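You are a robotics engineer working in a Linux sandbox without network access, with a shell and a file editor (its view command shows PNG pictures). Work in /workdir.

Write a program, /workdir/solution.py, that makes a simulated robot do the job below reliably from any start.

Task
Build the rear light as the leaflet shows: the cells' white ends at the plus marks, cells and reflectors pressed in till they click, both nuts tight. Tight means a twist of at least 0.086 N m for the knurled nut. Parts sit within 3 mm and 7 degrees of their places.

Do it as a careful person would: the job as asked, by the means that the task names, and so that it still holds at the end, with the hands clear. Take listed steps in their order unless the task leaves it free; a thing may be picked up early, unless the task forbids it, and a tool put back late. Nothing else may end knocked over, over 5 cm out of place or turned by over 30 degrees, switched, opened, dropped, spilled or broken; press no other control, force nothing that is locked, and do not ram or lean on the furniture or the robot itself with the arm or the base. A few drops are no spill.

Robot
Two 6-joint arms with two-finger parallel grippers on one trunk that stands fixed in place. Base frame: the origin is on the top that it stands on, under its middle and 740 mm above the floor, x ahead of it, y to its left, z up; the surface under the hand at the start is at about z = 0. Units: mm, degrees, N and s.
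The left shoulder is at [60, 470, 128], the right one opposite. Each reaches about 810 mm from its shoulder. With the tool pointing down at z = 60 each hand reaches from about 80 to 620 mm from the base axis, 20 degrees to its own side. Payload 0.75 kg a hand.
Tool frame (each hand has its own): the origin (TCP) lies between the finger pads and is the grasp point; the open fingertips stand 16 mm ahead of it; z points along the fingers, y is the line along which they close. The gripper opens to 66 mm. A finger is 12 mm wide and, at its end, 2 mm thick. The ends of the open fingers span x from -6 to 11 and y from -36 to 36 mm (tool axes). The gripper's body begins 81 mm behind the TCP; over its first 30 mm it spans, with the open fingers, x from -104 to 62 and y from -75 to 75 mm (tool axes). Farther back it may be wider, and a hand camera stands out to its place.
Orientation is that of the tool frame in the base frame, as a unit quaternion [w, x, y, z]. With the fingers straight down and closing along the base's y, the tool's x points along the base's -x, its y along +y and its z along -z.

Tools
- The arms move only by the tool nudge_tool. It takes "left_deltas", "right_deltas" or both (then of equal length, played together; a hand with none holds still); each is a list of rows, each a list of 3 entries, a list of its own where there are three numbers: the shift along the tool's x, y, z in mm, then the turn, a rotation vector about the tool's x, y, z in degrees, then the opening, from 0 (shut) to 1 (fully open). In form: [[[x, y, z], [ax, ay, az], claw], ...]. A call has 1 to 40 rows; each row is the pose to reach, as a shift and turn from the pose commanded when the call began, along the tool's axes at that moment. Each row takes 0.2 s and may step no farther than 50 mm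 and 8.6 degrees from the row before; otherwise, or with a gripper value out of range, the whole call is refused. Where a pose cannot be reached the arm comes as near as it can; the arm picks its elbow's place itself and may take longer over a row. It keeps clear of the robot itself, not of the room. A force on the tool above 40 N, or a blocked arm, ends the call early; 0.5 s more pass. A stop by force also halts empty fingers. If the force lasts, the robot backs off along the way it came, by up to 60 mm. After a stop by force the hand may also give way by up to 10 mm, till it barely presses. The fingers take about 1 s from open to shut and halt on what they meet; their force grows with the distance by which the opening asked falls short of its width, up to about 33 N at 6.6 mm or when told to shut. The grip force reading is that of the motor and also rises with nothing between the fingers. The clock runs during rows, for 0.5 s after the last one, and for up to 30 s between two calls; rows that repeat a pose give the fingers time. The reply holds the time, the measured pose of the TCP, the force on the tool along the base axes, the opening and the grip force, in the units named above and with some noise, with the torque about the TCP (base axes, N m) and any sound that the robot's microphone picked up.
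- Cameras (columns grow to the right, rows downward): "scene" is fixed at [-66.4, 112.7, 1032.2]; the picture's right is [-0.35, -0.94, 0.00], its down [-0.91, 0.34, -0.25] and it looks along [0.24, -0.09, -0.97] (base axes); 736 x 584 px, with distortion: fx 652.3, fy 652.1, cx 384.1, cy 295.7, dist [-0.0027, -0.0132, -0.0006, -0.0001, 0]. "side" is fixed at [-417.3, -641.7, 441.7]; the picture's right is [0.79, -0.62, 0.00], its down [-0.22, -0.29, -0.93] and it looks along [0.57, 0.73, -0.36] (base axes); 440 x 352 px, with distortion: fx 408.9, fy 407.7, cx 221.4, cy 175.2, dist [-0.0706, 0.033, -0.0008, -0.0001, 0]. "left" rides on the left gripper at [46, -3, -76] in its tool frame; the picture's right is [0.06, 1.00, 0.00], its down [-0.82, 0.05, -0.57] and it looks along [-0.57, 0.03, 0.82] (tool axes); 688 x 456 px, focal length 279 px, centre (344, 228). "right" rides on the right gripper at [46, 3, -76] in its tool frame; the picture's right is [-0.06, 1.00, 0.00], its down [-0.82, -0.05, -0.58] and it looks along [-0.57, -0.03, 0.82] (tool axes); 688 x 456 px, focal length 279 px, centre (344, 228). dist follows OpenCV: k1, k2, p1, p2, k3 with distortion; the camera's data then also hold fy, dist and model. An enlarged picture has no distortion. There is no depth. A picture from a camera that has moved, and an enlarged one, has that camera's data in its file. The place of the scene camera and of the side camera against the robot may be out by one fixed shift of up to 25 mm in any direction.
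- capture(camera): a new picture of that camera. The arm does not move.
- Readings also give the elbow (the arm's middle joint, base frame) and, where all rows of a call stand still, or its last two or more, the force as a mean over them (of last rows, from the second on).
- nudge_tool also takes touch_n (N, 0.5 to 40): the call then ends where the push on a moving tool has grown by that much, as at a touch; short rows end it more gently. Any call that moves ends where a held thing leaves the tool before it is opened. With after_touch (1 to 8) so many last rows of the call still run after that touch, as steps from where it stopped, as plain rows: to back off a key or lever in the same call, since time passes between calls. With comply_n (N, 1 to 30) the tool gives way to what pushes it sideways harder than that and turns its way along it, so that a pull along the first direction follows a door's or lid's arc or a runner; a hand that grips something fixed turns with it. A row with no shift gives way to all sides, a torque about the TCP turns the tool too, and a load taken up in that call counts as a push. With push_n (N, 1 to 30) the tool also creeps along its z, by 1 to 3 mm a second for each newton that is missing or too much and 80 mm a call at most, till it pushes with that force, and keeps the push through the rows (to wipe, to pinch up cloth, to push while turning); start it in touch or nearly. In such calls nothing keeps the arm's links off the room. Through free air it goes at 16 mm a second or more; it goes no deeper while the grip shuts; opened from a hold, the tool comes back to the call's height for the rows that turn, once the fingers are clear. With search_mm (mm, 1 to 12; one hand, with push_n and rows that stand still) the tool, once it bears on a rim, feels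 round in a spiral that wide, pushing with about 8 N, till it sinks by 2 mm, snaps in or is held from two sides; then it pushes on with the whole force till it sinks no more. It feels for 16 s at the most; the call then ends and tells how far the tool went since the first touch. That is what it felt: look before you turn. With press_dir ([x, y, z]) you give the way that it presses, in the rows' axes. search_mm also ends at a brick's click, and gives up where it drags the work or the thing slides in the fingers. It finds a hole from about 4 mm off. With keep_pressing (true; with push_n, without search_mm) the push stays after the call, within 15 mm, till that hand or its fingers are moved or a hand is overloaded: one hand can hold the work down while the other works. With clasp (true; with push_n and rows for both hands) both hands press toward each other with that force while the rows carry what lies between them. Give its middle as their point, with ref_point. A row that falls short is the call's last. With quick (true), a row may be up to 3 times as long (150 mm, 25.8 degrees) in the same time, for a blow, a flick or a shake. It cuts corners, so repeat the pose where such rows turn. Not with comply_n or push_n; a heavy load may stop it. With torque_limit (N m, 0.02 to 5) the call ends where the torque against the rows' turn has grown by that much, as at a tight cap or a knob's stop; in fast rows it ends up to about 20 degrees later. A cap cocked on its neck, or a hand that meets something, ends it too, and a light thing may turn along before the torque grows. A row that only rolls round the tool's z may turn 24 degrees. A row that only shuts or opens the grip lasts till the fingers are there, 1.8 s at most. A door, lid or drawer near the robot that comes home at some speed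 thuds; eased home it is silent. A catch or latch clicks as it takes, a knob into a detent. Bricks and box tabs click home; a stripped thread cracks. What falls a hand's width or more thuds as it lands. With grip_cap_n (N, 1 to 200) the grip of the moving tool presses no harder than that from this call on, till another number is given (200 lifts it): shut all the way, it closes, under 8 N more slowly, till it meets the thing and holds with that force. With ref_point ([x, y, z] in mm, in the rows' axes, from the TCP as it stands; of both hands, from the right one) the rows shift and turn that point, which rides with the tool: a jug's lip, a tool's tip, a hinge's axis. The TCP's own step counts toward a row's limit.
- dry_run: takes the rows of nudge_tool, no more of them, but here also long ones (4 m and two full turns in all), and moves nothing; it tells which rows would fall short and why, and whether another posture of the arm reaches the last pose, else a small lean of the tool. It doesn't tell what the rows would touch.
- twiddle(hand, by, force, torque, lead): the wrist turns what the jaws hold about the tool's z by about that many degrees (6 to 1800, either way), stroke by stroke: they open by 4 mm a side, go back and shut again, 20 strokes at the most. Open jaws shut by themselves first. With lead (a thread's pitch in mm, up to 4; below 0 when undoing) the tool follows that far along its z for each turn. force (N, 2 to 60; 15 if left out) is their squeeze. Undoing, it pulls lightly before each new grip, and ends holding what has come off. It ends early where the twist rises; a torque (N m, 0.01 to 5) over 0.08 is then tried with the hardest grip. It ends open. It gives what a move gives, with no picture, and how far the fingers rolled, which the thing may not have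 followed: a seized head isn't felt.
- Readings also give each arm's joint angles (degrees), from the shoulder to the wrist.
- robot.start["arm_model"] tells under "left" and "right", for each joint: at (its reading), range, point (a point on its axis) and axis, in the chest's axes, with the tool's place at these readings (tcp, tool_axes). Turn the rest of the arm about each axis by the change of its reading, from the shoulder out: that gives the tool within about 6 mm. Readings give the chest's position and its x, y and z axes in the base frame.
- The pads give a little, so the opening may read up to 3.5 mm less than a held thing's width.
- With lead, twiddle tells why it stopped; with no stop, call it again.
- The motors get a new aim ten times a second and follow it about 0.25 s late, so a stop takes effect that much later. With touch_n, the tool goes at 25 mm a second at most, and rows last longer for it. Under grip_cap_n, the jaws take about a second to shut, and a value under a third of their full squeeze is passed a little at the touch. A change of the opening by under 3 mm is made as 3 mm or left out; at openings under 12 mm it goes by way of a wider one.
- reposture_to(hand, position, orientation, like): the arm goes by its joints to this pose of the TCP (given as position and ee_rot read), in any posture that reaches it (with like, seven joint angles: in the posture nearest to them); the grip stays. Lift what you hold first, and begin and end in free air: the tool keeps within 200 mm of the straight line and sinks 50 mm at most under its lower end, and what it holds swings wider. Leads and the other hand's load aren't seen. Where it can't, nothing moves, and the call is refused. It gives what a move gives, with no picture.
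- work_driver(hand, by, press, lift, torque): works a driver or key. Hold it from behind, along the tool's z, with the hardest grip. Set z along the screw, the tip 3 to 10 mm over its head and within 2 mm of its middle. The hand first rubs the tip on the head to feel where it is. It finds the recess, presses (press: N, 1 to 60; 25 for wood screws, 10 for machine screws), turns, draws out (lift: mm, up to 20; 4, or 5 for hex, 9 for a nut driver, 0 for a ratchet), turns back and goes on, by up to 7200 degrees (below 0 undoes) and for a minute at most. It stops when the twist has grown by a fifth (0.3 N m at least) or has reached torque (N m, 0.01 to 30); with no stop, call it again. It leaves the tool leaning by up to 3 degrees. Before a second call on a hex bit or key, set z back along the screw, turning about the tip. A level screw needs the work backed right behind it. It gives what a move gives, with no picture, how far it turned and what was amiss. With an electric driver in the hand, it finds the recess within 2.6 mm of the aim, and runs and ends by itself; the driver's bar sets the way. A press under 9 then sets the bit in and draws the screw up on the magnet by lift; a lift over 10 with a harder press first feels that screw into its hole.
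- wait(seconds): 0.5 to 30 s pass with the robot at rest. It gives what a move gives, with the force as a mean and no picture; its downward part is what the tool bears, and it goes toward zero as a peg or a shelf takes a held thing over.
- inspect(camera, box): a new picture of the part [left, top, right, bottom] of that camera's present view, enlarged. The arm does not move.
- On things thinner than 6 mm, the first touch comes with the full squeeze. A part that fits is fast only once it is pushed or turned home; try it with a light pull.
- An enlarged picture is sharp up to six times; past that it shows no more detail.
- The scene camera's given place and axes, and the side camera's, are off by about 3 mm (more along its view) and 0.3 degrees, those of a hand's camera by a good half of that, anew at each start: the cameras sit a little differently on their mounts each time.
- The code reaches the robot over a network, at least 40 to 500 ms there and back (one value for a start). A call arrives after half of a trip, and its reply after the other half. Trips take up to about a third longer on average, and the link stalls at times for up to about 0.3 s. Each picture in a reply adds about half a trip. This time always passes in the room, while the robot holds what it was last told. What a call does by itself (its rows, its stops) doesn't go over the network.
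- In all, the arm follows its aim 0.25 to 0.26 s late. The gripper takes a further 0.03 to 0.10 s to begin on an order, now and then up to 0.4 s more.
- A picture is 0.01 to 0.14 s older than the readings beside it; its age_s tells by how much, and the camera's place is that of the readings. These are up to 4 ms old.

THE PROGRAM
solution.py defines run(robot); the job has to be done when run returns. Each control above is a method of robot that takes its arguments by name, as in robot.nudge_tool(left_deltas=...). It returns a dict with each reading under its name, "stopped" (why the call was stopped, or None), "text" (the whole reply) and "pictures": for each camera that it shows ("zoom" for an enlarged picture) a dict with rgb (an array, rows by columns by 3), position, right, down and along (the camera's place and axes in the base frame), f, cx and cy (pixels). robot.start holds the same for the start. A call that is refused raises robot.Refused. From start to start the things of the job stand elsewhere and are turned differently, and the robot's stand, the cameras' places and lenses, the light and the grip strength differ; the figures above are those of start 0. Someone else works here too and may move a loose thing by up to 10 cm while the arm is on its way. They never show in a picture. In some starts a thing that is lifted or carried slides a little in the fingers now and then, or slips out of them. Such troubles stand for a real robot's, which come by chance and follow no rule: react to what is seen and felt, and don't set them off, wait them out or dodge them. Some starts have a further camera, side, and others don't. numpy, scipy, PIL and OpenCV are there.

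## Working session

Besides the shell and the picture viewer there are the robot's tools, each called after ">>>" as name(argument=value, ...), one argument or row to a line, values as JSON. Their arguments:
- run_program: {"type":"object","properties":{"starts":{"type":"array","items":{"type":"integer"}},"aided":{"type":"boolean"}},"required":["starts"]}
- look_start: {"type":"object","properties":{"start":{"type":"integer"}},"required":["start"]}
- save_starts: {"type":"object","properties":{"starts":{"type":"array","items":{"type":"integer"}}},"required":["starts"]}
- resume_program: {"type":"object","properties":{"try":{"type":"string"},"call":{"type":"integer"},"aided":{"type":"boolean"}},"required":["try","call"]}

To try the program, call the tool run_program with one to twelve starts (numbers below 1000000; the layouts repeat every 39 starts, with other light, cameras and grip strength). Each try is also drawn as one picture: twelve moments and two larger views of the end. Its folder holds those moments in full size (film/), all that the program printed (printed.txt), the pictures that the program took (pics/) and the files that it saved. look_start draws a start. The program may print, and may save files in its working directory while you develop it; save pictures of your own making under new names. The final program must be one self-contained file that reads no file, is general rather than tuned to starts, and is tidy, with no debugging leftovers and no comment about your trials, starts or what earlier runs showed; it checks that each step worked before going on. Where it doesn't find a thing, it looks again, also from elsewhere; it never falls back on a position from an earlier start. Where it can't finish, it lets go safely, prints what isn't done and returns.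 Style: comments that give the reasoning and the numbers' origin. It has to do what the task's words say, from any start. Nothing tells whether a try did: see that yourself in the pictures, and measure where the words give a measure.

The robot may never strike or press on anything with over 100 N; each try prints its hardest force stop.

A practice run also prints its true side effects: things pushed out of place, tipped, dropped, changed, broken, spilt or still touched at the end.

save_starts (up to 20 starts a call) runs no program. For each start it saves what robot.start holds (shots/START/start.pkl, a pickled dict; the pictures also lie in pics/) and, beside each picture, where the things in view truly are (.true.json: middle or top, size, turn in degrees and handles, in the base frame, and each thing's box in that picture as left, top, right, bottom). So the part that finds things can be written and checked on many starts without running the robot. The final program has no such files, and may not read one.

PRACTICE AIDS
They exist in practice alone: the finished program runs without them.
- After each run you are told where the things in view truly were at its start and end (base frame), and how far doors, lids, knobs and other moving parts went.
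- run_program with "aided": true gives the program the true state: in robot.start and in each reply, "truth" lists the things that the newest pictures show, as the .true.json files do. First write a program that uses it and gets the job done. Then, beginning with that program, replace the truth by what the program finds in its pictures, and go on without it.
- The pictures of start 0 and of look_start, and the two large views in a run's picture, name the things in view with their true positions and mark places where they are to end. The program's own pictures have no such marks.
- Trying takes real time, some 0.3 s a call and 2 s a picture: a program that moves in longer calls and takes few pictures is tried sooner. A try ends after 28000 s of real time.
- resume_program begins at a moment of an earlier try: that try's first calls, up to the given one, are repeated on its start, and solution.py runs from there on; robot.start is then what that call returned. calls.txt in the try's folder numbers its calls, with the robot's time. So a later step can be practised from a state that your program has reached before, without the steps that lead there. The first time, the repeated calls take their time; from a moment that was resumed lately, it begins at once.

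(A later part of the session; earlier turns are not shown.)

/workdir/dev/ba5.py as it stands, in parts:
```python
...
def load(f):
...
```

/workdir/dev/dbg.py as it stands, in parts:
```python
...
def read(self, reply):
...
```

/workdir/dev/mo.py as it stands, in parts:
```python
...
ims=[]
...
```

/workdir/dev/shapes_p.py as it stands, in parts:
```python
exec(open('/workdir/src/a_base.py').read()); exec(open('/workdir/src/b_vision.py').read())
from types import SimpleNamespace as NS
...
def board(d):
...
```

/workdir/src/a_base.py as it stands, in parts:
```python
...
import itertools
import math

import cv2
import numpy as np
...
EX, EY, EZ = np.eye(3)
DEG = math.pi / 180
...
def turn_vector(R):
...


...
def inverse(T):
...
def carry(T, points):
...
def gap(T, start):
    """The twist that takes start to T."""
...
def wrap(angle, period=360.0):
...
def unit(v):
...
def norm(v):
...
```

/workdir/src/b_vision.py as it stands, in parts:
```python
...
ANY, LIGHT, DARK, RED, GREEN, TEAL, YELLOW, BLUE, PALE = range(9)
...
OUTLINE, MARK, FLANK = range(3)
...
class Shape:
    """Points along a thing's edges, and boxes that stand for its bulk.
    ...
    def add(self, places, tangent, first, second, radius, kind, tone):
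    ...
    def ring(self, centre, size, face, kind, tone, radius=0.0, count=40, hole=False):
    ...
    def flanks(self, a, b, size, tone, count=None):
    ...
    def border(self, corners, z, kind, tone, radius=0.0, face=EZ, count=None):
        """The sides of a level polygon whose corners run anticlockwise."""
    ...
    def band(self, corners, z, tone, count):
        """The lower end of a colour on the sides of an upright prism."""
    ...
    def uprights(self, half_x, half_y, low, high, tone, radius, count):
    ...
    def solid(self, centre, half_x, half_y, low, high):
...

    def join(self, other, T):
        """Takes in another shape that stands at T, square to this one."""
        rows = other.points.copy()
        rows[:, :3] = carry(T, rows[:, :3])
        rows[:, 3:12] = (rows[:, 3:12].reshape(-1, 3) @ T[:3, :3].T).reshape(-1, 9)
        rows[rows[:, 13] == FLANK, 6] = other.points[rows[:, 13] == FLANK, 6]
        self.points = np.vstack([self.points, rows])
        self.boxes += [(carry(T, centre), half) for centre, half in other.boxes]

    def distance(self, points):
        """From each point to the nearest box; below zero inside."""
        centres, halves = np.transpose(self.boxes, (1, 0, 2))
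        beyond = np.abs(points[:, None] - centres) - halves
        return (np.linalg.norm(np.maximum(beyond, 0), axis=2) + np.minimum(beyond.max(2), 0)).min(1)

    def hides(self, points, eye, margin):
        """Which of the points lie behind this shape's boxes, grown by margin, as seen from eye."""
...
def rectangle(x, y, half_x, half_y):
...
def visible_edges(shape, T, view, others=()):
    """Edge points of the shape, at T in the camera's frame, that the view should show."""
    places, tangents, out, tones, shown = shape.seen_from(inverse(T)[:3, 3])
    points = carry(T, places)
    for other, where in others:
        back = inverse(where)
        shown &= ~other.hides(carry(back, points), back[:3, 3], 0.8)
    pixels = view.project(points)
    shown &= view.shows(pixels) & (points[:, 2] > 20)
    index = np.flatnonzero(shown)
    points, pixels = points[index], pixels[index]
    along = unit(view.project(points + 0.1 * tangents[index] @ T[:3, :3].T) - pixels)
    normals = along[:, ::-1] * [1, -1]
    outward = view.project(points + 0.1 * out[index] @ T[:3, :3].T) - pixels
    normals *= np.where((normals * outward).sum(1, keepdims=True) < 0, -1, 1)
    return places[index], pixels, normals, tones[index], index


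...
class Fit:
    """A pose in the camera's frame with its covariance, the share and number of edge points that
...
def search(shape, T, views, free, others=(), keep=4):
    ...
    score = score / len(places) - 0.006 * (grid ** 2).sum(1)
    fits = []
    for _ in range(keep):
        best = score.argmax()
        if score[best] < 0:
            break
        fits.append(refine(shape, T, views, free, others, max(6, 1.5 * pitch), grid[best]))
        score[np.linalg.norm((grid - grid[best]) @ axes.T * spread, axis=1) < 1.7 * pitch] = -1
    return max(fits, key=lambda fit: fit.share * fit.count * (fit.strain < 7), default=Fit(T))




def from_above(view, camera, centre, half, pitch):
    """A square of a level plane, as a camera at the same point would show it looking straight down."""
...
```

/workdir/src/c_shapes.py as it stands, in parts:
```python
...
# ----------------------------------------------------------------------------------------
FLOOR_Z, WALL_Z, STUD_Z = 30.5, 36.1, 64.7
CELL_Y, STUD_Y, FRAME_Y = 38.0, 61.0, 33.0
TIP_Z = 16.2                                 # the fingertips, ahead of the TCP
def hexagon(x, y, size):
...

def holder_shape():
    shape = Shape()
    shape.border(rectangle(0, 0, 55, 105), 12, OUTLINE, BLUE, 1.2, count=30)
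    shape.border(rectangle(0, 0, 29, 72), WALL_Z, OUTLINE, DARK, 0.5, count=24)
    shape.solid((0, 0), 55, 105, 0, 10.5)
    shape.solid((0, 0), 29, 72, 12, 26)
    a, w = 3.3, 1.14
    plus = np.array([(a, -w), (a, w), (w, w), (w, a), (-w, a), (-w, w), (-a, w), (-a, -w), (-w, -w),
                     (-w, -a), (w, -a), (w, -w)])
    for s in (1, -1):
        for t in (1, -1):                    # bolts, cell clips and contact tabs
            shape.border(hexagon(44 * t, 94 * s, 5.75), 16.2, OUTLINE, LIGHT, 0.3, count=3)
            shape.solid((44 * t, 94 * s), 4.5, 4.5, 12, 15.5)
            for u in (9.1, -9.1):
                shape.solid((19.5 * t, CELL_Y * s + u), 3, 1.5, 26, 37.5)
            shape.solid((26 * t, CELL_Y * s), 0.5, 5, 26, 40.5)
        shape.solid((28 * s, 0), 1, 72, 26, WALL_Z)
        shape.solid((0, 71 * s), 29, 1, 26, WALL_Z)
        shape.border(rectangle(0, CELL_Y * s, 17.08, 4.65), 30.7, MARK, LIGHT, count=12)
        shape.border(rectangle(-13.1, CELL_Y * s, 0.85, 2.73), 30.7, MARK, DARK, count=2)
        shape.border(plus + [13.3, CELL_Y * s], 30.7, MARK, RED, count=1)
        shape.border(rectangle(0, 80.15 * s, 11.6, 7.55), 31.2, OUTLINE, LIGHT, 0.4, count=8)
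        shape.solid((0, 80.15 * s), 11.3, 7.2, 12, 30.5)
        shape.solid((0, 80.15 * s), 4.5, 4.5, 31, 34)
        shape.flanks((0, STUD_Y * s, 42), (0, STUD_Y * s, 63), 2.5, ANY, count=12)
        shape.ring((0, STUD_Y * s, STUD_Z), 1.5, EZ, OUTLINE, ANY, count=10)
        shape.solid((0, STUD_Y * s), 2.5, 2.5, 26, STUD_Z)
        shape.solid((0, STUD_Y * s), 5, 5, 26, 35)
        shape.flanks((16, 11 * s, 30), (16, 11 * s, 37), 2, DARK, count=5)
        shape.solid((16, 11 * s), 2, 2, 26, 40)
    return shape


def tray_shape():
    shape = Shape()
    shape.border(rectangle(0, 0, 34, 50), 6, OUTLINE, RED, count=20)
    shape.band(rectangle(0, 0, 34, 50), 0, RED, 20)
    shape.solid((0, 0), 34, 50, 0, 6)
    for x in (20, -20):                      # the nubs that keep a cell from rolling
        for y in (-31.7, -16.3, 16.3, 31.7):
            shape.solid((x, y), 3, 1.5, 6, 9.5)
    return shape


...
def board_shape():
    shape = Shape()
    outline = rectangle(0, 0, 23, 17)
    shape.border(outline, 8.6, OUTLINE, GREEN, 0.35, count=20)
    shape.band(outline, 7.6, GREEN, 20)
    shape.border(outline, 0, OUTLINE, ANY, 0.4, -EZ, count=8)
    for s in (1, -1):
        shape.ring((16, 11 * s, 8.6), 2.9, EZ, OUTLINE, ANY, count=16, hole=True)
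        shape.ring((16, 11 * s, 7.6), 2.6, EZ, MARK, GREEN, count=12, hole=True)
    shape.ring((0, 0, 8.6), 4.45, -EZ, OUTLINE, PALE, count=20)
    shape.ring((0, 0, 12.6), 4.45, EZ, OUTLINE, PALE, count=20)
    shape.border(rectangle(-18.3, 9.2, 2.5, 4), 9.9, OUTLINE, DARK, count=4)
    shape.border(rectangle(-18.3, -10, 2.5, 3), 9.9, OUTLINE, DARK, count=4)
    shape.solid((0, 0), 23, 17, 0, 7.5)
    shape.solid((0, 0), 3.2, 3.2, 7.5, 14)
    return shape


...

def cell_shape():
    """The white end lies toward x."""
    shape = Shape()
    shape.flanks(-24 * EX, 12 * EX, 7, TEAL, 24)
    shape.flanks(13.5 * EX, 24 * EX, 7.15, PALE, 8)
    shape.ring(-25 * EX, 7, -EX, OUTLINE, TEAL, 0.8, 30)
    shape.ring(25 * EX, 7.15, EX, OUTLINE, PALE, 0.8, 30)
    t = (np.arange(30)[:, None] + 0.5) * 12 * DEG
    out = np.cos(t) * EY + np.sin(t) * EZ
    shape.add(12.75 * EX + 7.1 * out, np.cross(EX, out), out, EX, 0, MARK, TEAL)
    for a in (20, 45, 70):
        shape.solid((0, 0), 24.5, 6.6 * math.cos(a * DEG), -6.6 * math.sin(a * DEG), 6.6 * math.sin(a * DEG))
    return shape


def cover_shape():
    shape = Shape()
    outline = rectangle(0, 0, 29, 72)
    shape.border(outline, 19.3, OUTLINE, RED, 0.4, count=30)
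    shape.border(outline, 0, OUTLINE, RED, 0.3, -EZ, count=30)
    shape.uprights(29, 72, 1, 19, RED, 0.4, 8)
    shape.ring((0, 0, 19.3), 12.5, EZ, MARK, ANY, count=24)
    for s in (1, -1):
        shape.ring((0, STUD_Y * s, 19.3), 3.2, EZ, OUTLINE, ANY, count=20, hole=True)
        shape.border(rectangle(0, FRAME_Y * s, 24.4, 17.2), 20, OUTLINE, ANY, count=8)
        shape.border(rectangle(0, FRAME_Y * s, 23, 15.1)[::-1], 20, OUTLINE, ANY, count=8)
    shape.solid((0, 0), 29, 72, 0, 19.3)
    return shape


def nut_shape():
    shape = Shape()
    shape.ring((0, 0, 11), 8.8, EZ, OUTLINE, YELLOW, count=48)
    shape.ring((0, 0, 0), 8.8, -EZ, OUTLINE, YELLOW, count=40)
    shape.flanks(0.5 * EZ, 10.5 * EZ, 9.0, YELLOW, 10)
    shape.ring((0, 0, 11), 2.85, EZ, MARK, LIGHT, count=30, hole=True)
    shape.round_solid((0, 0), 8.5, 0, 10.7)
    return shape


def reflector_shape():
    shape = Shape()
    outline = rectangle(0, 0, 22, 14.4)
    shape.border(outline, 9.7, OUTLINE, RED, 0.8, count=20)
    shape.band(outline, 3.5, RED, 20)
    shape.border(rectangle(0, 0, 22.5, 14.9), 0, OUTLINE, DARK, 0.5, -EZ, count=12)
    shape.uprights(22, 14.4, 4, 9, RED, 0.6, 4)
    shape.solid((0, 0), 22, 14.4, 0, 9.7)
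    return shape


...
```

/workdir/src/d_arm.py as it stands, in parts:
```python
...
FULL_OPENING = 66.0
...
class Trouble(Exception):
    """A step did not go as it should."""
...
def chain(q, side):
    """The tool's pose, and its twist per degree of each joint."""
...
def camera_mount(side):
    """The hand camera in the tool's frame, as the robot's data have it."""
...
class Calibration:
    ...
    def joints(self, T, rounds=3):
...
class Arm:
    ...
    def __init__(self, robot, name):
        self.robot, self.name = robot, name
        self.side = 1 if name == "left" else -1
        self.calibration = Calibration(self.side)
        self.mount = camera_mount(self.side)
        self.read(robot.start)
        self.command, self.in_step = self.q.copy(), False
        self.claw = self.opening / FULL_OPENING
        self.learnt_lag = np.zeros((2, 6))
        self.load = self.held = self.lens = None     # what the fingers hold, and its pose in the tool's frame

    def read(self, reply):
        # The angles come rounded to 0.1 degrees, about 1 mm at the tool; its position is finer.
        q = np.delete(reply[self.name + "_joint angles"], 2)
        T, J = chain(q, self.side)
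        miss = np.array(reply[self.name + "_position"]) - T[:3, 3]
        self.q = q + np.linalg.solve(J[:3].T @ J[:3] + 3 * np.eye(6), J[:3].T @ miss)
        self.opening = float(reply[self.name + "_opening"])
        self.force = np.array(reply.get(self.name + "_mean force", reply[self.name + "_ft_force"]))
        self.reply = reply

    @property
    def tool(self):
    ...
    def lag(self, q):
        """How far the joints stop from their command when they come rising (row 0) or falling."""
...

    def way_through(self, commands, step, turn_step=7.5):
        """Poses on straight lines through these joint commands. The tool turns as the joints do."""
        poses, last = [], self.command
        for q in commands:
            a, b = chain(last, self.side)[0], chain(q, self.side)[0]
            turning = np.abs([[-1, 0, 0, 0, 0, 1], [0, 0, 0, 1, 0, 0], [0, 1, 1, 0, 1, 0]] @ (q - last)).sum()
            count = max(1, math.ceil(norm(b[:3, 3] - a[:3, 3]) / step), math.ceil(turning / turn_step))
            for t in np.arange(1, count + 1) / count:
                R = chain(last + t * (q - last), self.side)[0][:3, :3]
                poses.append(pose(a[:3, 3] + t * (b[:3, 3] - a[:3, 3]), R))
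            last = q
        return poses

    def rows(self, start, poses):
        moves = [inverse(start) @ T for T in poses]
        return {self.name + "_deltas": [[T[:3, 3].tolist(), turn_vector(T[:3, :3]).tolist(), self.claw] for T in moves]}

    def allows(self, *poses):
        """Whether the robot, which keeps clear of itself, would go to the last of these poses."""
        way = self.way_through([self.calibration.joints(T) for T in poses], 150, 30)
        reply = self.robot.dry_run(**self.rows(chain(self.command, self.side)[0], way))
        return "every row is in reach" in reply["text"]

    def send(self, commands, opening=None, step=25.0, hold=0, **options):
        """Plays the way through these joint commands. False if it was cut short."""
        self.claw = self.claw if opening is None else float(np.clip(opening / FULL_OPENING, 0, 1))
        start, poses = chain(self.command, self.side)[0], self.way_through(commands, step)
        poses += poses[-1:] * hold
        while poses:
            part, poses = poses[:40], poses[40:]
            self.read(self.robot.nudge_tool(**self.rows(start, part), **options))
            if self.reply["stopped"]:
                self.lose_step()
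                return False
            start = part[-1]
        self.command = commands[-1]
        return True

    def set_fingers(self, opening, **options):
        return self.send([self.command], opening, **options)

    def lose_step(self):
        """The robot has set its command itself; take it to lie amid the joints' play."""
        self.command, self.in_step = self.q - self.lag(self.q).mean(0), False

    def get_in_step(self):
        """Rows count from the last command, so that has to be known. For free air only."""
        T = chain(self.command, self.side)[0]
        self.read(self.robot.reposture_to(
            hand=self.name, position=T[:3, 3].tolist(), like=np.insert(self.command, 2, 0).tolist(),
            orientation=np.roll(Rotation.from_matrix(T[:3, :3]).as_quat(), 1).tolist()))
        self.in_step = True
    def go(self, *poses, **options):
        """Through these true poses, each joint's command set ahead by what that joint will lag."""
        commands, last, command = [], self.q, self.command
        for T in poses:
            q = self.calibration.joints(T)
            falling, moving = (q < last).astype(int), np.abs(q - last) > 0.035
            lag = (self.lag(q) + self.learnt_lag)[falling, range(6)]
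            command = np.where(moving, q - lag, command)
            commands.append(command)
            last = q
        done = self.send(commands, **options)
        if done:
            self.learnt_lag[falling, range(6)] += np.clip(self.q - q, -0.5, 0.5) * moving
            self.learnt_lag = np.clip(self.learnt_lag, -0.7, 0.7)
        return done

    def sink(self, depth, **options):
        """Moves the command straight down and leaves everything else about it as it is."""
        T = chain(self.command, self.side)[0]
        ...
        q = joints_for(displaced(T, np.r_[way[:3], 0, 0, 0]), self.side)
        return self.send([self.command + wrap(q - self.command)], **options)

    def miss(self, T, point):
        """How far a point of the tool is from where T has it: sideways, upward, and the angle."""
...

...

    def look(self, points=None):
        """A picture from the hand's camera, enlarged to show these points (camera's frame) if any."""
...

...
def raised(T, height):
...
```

```bash
cd /workdir && cat runs/022_start1/printed.txt; python3 dev/mo.py dev/a.png 2 1 runs/022_start1/pics/*zoom.png
```

```text
start 578.3 [204.5, 52.8, 81.8] o 42.9 32.5 F [1.4, 2.5, 4.9] M [-0.23, 0.16, -0.06] None []
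[('light ', [211.0, 9.0, 49.0], -90.0, 0, [38.0, 60.0]), ('prism ', [208.0, 42.0, 67.0], 90.0, 3, [61.0, 73.0]), ('prism ', [162.0, -319.0, 5.0], -176.0, 0, [0.0, 10.0])]
search 595.8 [204.9, 54.9, 78.1] o 42.9 32.8 F [1.0, -16.1, 11.4] M [0.01, 0.36, 0.14] None ['the right tool went since the first touch: [0.6, 0.2, -1.5]']
[('light ', [210.0, 11.0, 49.0], -89.0, 0, [38.0, 60.0]), ('prism ', [209.0, 43.0, 64.0], 91.0, 1, [58.0, 69.0]), ('prism ', [162.0, -319.0, 5.0], -176.0, 0, [0.0, 10.0])]
open 596.9 [207.1, 54.7, 78.6] o 49.4 0.0 F [2.9, -8.8, 12.5] M [-0.03, 0.41, 0.08] None []
up 598.7 [182.6, 53.3, 82.9] o 49.9 0.1 F [-1.9, -5.7, -4.9] M [0.22, -0.19, 0.07] None []
[('light ', [210.0, 9.0, 49.0], -90.0, 0, [38.0, 60.0]), ('prism ', [189.0, 42.0, 64.0], 93.0, 0, [59.0, 69.0]), ('prism ', [162.0, -319.0, 5.0], -176.0, 0, [0.0, 10.0])]
```

View /workdir/dev/a.png

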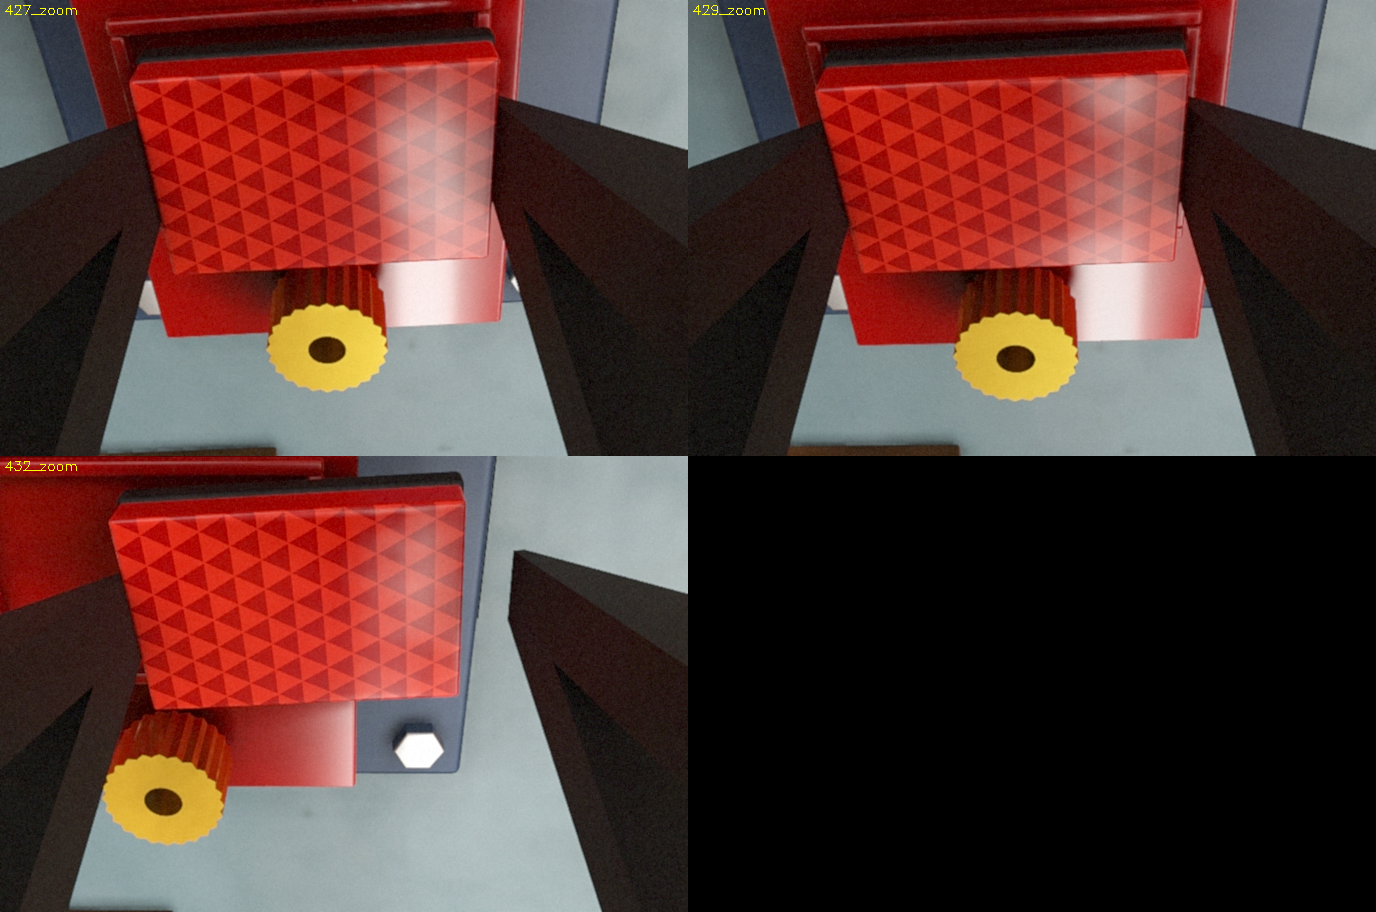

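```bash
cd /workdir && grep -h -i -E "in reach|fall|short" runs/*/printed.txt | cut -c1-420 | head -20; cat dev/pl0.py; sed -n 1,12p runs/014_start20/calls.txt; grep -c . runs/014_start20/calls.txt; cat runs/014_start20/solution.py | tail -30
```

```text
{'stopped': None, 'text': 'left hand would fall short: row 2 (row 2: the arm is stretched; short by 823.0 mm and 0.0 degrees; no clear posture reaches the last pose from here)', 'left hand would fall short': 'row 2 (row 2: the arm is stretched; short by 823.0 mm and 0.0 degrees; no clear posture reaches the last pose from here)', 'truth': [{'name': 'diode board', 'centre': [61.0, -161.0, 7.0], 'size': [34.0, 46.0, 14
left hand would fall short: row 1 (row 1: the arm is stretched; short by 206.0 mm and 0.0 degrees; no clear posture reaches the last pose from here)
(77, -25) 0 9 right hand would fall short: row 9 (row 9: the arm would meet the robot's body; short by 10.0 mm and 0.0 degrees; no clear posture reaches the last pose from here; it does with the tool turned by [-11.0, 11.0, 0.0] degrees about the base axes)
(77, -25) 45 10 right hand would fall short: row 9, 10 (row 9: the arm would meet the robot's body; short by 27.0 mm and 0.0 degrees; no clear posture reaches the last pose from here)
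(77, -25) 90 16 right hand would fall short: row 15, 16 (row 15: the arm would meet the robot's body; short by 27.0 mm and 0.0 degrees; no clear posture reaches the last pose from here)
(77, -25) 135 22 right hand would fall short: row 22 (row 22: the arm would meet the robot's body; short by 4.0 mm and 0.0 degrees; another posture of the arm reaches the last pose)
(77, -25) 180 28 right hand would fall short: row 25, 26, 27, 28 (row 25: the arm would meet the robot's body; short by 9.0 mm and 347.0 degrees; no clear posture reaches the last pose from here; it does with the tool turned by [15.0, 0.0, 0.0] degrees about the base axes)
(77, -25) -135 34 right hand would fall short: row 25, 26, 27, 28, 29, 30, 31, 32, 33, 34 (row 25: joint 6 at its end (1 is at the shoulder); short by 3.0 mm and 86.0 degrees; no clear posture reaches the last pose from here)
(60, -85) 0 9 every row is in reach
(60, -85) 45 10 right hand would fall short: row 10 (row 10: the arm would meet the robot's body; short by 14.0 mm and 0.0 degrees; no clear posture reaches the last pose from here; it does with the tool turned by [0.0, 15.0, 0.0] degrees about the base axes)
(60, -85) 90 16 every row is in reach
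(60, -85) 135 22 right hand would fall short: row 20, 21, 22 (row 20: the arm would meet the robot's body; short by 30.0 mm and 0.0 degrees; no clear posture reaches the last pose from here; it does with the tool turned by [0.0, 15.0, 0.0] degrees about the base axes)
(60, -85) 180 28 right hand would fall short: row 25, 26, 27, 28 (row 25: joint 6 at its end (1 is at the shoulder); short by 4.0 mm and 94.0 degrees; no clear posture reaches the last pose from here; it does with the tool turned by [15.0, 0.0, 0.0] degrees about the base axes
(60, -85) -135 34 right hand would fall short: row 25, 26, 27, 28, 29, 30, 31, 32, 33, 34 (row 25: joint 6 at its end (1 is at the shoulder); short by 3.0 mm and 87.0 degrees; no clear posture reaches the last pose from here; it does with the tool turned by [11.0, 11.0, 0.0] de
(83, 13) 0 9 right hand would fall short: row 9 (row 9: the arm would meet the robot's body; short by 4.0 mm and 0.0 degrees; no clear posture reaches the last pose from here; it does with the tool turned by [-15.0, 0.0, 0.0] degrees about the base axes)
(83, 13) 45 10 right hand would fall short: row 10 (row 10: the arm would meet the robot's body; short by 18.0 mm and 0.0 degrees; no clear posture reaches the last pose from here; it does with the tool turned by [-15.0, 0.0, 0.0] degrees about the base axes)
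(83, 13) 90 16 right hand would fall short: row 15, 16 (row 15: the arm would meet the robot's body; short by 20.0 mm and 0.0 degrees; no clear posture reaches the last pose from here)
(83, 13) 135 22 right hand would fall short: row 21, 22 (row 21: the arm would meet the robot's body; short by 9.0 mm and 0.0 degrees; no clear posture reaches the last pose from here; it does with the tool turned by [0.0, 30.0, 0.0] degrees about the base axes)
(83, 13) 180 28 right hand would fall short: row 25, 26, 27, 28 (row 25: joint 6 at its end (1 is at the shoulder); short by 3.0 mm and 92.0 degrees; no clear posture reaches the last pose from here; it does with the tool turned by [0.0, 15.0, 0.0] degrees about the base axes
(83, 13) -135 34 right hand would fall short: row 25, 26, 27, 28, 29, 30, 31, 32, 33, 34 (row 25: joint 6 at its end (1 is at the shoulder); short by 3.0 mm and 86.0 degrees; no clear posture reaches the last pose from here; it does with the tool turned by [11.0, 11.0, 0.0] de
import glob,sys,geo,pickle,time,json
for f in sorted(glob.glob('/workdir/src/[a-f]*.py')): exec(open(f).read())
np.set_printoptions(linewidth=200,suppress=True,precision=1)
for s in (0,3,8): 
    print([ (t['name'],t['centre'],t['yaw'],t['tilt']) for t in geo.truth(s) if 'cell' in t['name'] or 'board' in t['name'] or 'leaf' in t['name']])
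1 0.8 s reposture_to
2 1.6 s reposture_to
3 4.9 s nudge_tool
4 9.3 s nudge_tool
5 11.5 s nudge_tool
6 11.6 s inspect
7 11.8 s inspect
8 15.1 s nudge_tool
9 15.1 s inspect
10 15.3 s inspect
11 23.4 s nudge_tool
12 23.5 s inspect
59
        self.q = self.q + wrap(q - self.q)
        return view


def raised(T, height):
    return displaced(T, [0, 0, height, 0, 0, 0])

import pickle
def run(robot):
    L, R = [Arm(robot, n) for n in ("left", "right")]
    for a in (L, R): a.get_in_step()
    L.go(pose((250, 330, 260), DOWN))
    L.go(pose((250, 240, 260), turn(EX * -62) @ turn(EZ * 90) @ DOWN))
    print(L.q, L.reply["stopped"])
    out = []
    for yaw in (0, -90, 180, 90):
        R.go(pose((250, -150, 200), turn(EZ * yaw) @ DOWN)); print(R.q, R.reply["stopped"])
        v = L.look([120, 0, 560, 290]); out.append((R.q.copy(), L.q.copy()))
        robot.inspect(camera="side", box=[100, 0, 400, 240])
    pickle.dump(out, open("out.pkl", "wb"))
    # what the robot itself allows near its mast and foot
    R.go(pose((250, -150, 150), DOWN))
    for p in ((77, -25), (60, -85), (83, 13), (24, -132), (41, -330), (217, -487), (100, -40)):
        for yaw in (0, 45, 90, 135, 180, -135, -90):
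            T = pose((*p, 18), turn(EZ * yaw) @ DOWN); q = joints_for(T, -1)
            if abs(q[5]) > 168: continue
            start, ps = R.rows_to([joints_for(raised(T, 100), -1), q], 1, 40)
            rows = [[(inverse(start) @ P)[:3, 3].tolist(), turn_vector((inverse(start) @ P)[:3, :3]).tolist(), .5] for P in ps][-40:]
            r = robot.dry_run(right_deltas=rows); print(p, yaw, len(rows), r["text"][:260])
    print(r.keys())
```

```bash
cd /workdir && cp -r src src_old3 && python3 - <<'E'
import re
def sub(f, a, b, n=1):
    s = open(f).read(); assert s.count(a) >= 1, (f, a); open(f, 'w').write(s.replace(a, b) if n == 0 else s.replace(a, b, n))
f = 'src/c_shapes.py'
s = open(f).read()
a = s.index('def holder_shape'); b = s.index('def tray_shape')
s = s[:a] + '''def holder_shape():
    shape = Shape()
    shape.border(rectangle(0, 0, 55, 105), PLATE_Z, OUTLINE, BLUE, 1.2, count=30)
    shape.border(rectangle(0, 0, 29, 72), WALL_Z, OUTLINE, DARK, 0.5, count=24)
    shape.solid((0, 0), 55, 105, 0, 12.5)
    shape.solid((0, 0), 29, 72, PLATE_Z, 28)
    a, w = 3.3, 1.14
    plus = np.array([(a, -w), (a, w), (w, w), (w, a), (-w, a), (-w, w), (-a, w), (-a, -w), (-w, -w),
                     (-w, -a), (w, -a), (w, -w)])
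    for s in (1, -1):
        for t in (1, -1):                    # bolts, cell clips and contact tabs
            shape.border(hexagon(44 * t, 94 * s, 5.75), 18, OUTLINE, LIGHT, 0.3, count=3)
            shape.solid((44 * t, 94 * s), 4.5, 4.5, PLATE_Z, 17.3)
            for u in (9.1, -9.1):
                shape.solid((19.5 * t, CELL_Y * s + u), 3, 1.5, 28, 39.3)
            shape.solid((26 * t, CELL_Y * s), 0.5, 5, 28, 42.3)
        shape.solid((28 * s, 0), 1, 72, 28, WALL_Z)
        shape.solid((0, 71 * s), 29, 1, 28, WALL_Z)
        # The label under each cell, with its minus and plus marks.
        shape.border(rectangle(0, CELL_Y * s, 17.08, 4.65), 32.5, MARK, LIGHT, count=12)
        shape.border(rectangle(-13.1, CELL_Y * s, 0.85, 2.73), 32.5, MARK, DARK, count=2)
        shape.border(plus + [13.3, CELL_Y * s], 32.5, MARK, RED, count=1)
        # The clamp at each end, the stud with its boss, and the peg for the board.
        shape.border(rectangle(0, 80.15 * s, 11.6, 7.55), 33, OUTLINE, LIGHT, 0.4, count=8)
        shape.solid((0, 80.15 * s), 11.3, 7.2, PLATE_Z, 32.3)
        shape.solid((0, 80.15 * s), 4.5, 4.5, 33, 36)
        shape.flanks((0, STUD_Y * s, 44), (0, STUD_Y * s, 65), 2.5, ANY, count=12)
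        shape.ring((0, STUD_Y * s, STUD_Z), 1.5, EZ, OUTLINE, ANY, count=10)
        shape.solid((0, STUD_Y * s), 2.5, 2.5, 28, STUD_Z)
        shape.solid((0, STUD_Y * s), 5, 5, 28, 36.8)
        shape.flanks((16, 11 * s, 32), (16, 11 * s, 39), 2, DARK, count=5)
        shape.solid((16, 11 * s), 2, 2, 28, PEG_Z)
    return shape


''' + s[b:]
s = s.replace('FLOOR_Z, WALL_Z, STUD_Z = 30.5, 36.1, 64.7\n', 'PLATE_Z, FLOOR_Z, WALL_Z, PEG_Z, STUD_Z = 13.8, 30.0, 37.9, 41.8, 66.5\nBOARD_TOP, COVER_TOP, FRAME_TOP = 8.6, 19.1, 21.1\n')
a = s.index('def cell_shape'); b = s.index('def nut_shape')
s = s[:a] + '''def cell_shape():
    """The white end lies toward x; its nub stands out to x = 25."""
    shape = Shape()
    shape.flanks(-23.5 * EX, 11 * EX, 7, TEAL, 24)
    shape.flanks(12.5 * EX, 22.5 * EX, 7.06, PALE, 8)
    shape.ring(-25 * EX, 7, -EX, OUTLINE, TEAL, 0.8, 30)
    shape.ring(23.25 * EX, 7.06, EX, OUTLINE, PALE, 0.85, 30)
    t = (np.arange(30)[:, None] + 0.5) * 12 * DEG
    out = np.cos(t) * EY + np.sin(t) * EZ
    shape.add(11.6 * EX + 7.06 * out, np.cross(EX, out), out, EX, 0, MARK, TEAL)
    for a in (20, 45, 70):
        shape.solid((-0.9, 0), 23.7, 6.6 * math.cos(a * DEG), -6.6 * math.sin(a * DEG), 6.6 * math.sin(a * DEG))
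    return shape


def cover_shape():
    shape = Shape()
    outline = rectangle(0, 0, 29.05, 72)
    shape.border(outline, 19.3, OUTLINE, RED, 0.4, count=30)
    shape.border(outline, 0, OUTLINE, RED, 0.3, -EZ, count=30)
    shape.uprights(29.05, 72, 1, 19, RED, 0.4, 8)
    shape.ring((0, 0, 19.3), 12.5, EZ, MARK, ANY, count=24)
    for s in (1, -1):
        shape.ring((0, STUD_Y * s, 19.3), 3.1, EZ, OUTLINE, ANY, count=20, hole=True)
        shape.border(rectangle(0, FRAME_Y * s, 24.4, 17.2), FRAME_TOP, OUTLINE, ANY, count=8)
        shape.border(rectangle(0, FRAME_Y * s, 22.8, 15.3)[::-1], FRAME_TOP, OUTLINE, ANY, count=8)
    shape.solid((0, 0), 29, 72, 0, COVER_TOP)
    return shape


''' + s[b:]
s = s.replace('''    shape.border(outline, 9.7, OUTLINE, RED, 0.8, count=20)
    shape.band(outline, 3.5, RED, 20)
    shape.border(rectangle(0, 0, 22.5, 14.9), 0, OUTLINE, DARK, 0.5, -EZ, count=12)
    shape.uprights(22, 14.4, 4, 9, RED, 0.6, 4)
    shape.solid((0, 0), 22, 14.4, 0, 9.7)''', '''    shape.border(outline, 10, OUTLINE, RED, 0.8, count=20)
    shape.band(outline, 4, RED, 20)
    shape.border(rectangle(0, 0, 22.3, 14.8), 0, OUTLINE, DARK, 0.5, -EZ, count=12)
    shape.uprights(22, 14.4, 4.5, 9.3, RED, 0.6, 4)
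    shape.solid((0, 0), 22, 14.4, 0, 10)''')
s = s.replace('shape.border(outline, 8.6, OUTLINE, GREEN', 'shape.border(outline, BOARD_TOP, OUTLINE, GREEN').replace('11 * s, 8.6)', '11 * s, BOARD_TOP)').replace('(0, 0, 8.6)', '(0, 0, BOARD_TOP)')
open(f, 'w').write(s)

f = 'src/b_vision.py'
s = open(f).read()
a = s.index('    def join('); b = s.index('    def distance(')
s = s[:a] + s[b:]
s = s.replace('''        shown &= ~other.hides(carry(back, points), back[:3, 3], 0.8)
''', '''        within = carry(back, points)
        shown &= ~other.hides(within, back[:3, 3], 0.8) & (other.distance(within) > -0.7)
''')
s = s.replace('default=Fit(T))\n\n\n\n\ndef from_above', 'default=Fit(T))\n\n\ndef from_above')
open(f, 'w').write(s)
E
sed -n 20,60p dev/shapes_p.py | head -5; grep -n "lens" src/*.py
```

```text
        S.border(rectangle(0,s*(d.cy0+d.cy1)/2,d.cx,(d.cy1-d.cy0)/2),d.cz,OUTLINE,LIGHT,d.cr,count=8)
        S.flanks((0,s*d.sy,42),(0,s*d.sy,63),d.sr,ANY,count=12)
        S.ring(np.array([0,s*d.sy,d.sz]),d.st,EZ,OUTLINE,ANY,count=10)
        S.flanks((d.gx,s*d.gy,30),(d.gx,s*d.gy,37),d.gr,DARK,count=5)
    S.solid((0,0),29,72,12,26)
src/b_vision.py:13:    """One picture with its lens and the camera's pose as read."""
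src/d_arm.py:108:        self.load = self.held = self.lens = None     # what the fingers hold, and its pose in the tool's frame
src/d_arm.py:255:            pixels, size = self.lens.project(points), self.lens.size
src/d_arm.py:266:        self.lens = View(self.robot.capture(camera=self.name)["pictures"][self.name])
src/d_arm.py:269:        fit = search(fingers_shape(self.opening), seen, [self.lens], free)
```

```bash
cd /workdir && python3 - <<'E'
f = 'src/d_arm.py'
s = open(f).read()
a = s.index('    def rows(self'); b = s.index('    def lose_step')
s = s[:a] + '''    def rows(self, start, poses):
        rows, last = [], 0 * EZ
        for T in poses:
            move = inverse(start) @ T
            vector = turn_vector(move[:3, :3])       # past half a turn it has to count on, not flip
            last = min(vector, vector - 360 * unit(vector), key=lambda v: norm(v - last))
            rows.append([move[:3, 3].tolist(), last.tolist(), self.claw])
        return {self.name + "_deltas": rows}

    def allows(self, *poses):
        """Whether the robot, which keeps clear of itself, would come down to the last of these poses."""
        way = self.way_through([self.calibration.joints(T) for T in poses], 150, 30)[-40:]
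        reply = self.robot.dry_run(**self.rows(chain(self.command, self.side)[0], way))
        short = reply.get(self.name + " hand would fall short", "").split("(")[0]
        return str(len(way)) not in re.findall(r"\\d+", short)

    def send(self, commands, opening=None, step=25.0, turn_step=7.5, hold=0, **options):
        """Plays the way through these joint commands."""
        self.claw = self.claw if opening is None else float(np.clip(opening / FULL_OPENING, 0, 1))
        start, poses = chain(self.command, self.side)[0], self.way_through(commands, step, turn_step)
        poses += poses[-1:] * hold
        self.command = commands[-1]
        while poses:
            part, poses = poses[:40], poses[40:]
            self.read(self.robot.nudge_tool(**self.rows(start, part), **options))
            if self.reply["stopped"]:
                self.lose_step()
                raise Trouble(self.reply["stopped"])
            start = part[-1]

    def set_fingers(self, opening, **options):
        self.send([self.command], opening, **options)

    def roll_to(self, angle):
        """Turns the wrist alone, to this angle clockwise from the middle of its range."""
        self.send([np.r_[self.command[:5], -self.side * angle]], turn_step=23)

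''' + s[b:]
s = s.replace("def way_through(self, commands, step, turn_step=7.5):", "def way_through(self, commands, step, turn_step):")
s = s.replace('''        done = self.send(commands, **options)
        if done:
            self.learnt_lag[falling, range(6)] += np.clip(self.q - q, -0.5, 0.5) * moving
            self.learnt_lag = np.clip(self.learnt_lag, -0.7, 0.7)
        return done
''', '''        self.send(commands, **options)
        self.learnt_lag[falling, range(6)] += np.clip(self.q - q, -0.5, 0.5) * moving
        self.learnt_lag = np.clip(self.learnt_lag, -0.7, 0.7)
''')
s = s.replace("        return self.send([self.command + wrap(q - self.command)], **options)", "        self.send([self.command + wrap(q - self.command)], **options)")
a = s.index('    def miss(self'); b = s.index('    def look(self')
s = s[:a] + '''    def lower(self, T, force):
        """Sinks to T, unless something bears this force before. Gives the height that is left."""
        for _ in range(16):
            left = self.tool[2, 3] - T[2, 3]
            if left < 0.6 or self.force[2] > force:
                break
            self.sink(np.clip(left, 1, 6), step=3, hold=1)
        return left

    def press(self, force):
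        """Pushes down ever harder, till something clicks or the force is reached."""
        for _ in range(20):
            if self.clicked or self.force[2] > force:
                break
            self.sink(np.clip((force - self.force[2]) / 5, 1, 3), step=1.5, hold=2)

    def relax(self):
        """Takes the push off, so that the hand does not jump when the fingers let go."""
        self.send([self.q - self.lag(self.q).mean(0)], step=5)

    def lift(self, height):
        """Straight up. The first, short step takes up the joints' play."""
        self.go(raised(self.tool, 2), raised(self.tool, height), step=6)

    def miss(self, T, points):
        """How far some points of the tool are from where T has them: sideways, upward, and the angle."""
        now = self.tool
        off = np.atleast_2d(carry(now, points) - carry(T, points))
        return np.linalg.norm(off[:, :2], axis=1).max(), off[:, 2].mean(), norm(gap(now, T)[3:])

    def come_down(self, T, points, tolerance, tries=6):
        """Lowers the tool through free air to T, till the points are within tolerance of their plumb lines.

        The joints stick when they turn back, so each correction goes with a step down.
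        """
        for attempt in range(tries):
            self.go(raised(T, 15), raised(T, 10), step=8)
            for height in (7.5, 5, 2.5, 0):
                aside, above, angle = self.miss(T, points)
                if aside < 0.7 * tolerance and angle < 0.8:
                    self.sink(above, step=5)
                    break
                self.go(raised(T, height))
            aside, above, angle = self.miss(T, points)
            if aside < tolerance * (1 + 0.15 * attempt) and angle < 1.3 and abs(above) < 1.8:
                return True
        return False

''' + s[b:]
s = s.replace('''        self.reply = reply
''', '''        self.clicked |= "snap" in reply["text"] or "click" in reply["text"]
        self.reply = reply
''')
s = s.replace('''        self.mount = camera_mount(self.side)
        self.read(robot.start)
''', '''        self.mount, self.lens = camera_mount(self.side), None
        self.load = self.held = None         # what the fingers hold, and its pose in the tool's frame
        self.clicked = False
        self.read(robot.start)
''')
s = s.replace("        self.load = self.held = self.lens = None     # what the fingers hold, and its pose in the tool's frame\n", "")
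open(f, 'w').write(s)
f = 'src/a_base.py'
s = open(f).read().replace("import math\n", "import math\nimport re\n"); open(f, 'w').write(s)
E
python3 - <<'E'
import pickle
d=pickle.load(open('/workdir/shots/0/start.pkl','rb')); print(d.keys()); print(d.get('text','')[:300])
E
```

```text
dict_keys(['stopped', 'text', 'time', 'left_position', 'left_ee_rot', 'left_ft_force', 'left_torque', 'left_opening', 'left_gripper_force', 'left_joint angles', 'left_elbow', 'right_position', 'right_ee_rot', 'right_ft_force', 'right_torque', 'right_opening', 'right_gripper_force', 'right_joint angles', 'right_elbow', 'chest position', 'chest axes', 'pictures', 'arm_model'])
time: 0.0
left_position: [305.5, 177.3, 258.6]
left_ee_rot: [-0.003, 0.002, 1.0, 0.005]
left_ft_force: [0.2, 0.4, 0.8]
left_torque: [0.04, 0.02, 0.0]
left_opening: 66.0
left_gripper_force: 0.0
left_joint angles: [50.0, 5.3, 0.0, 77.6, 0.0, 97.9, 49.8]
left_elbow: [116.0, 402.9, 421.1]
right_position
```

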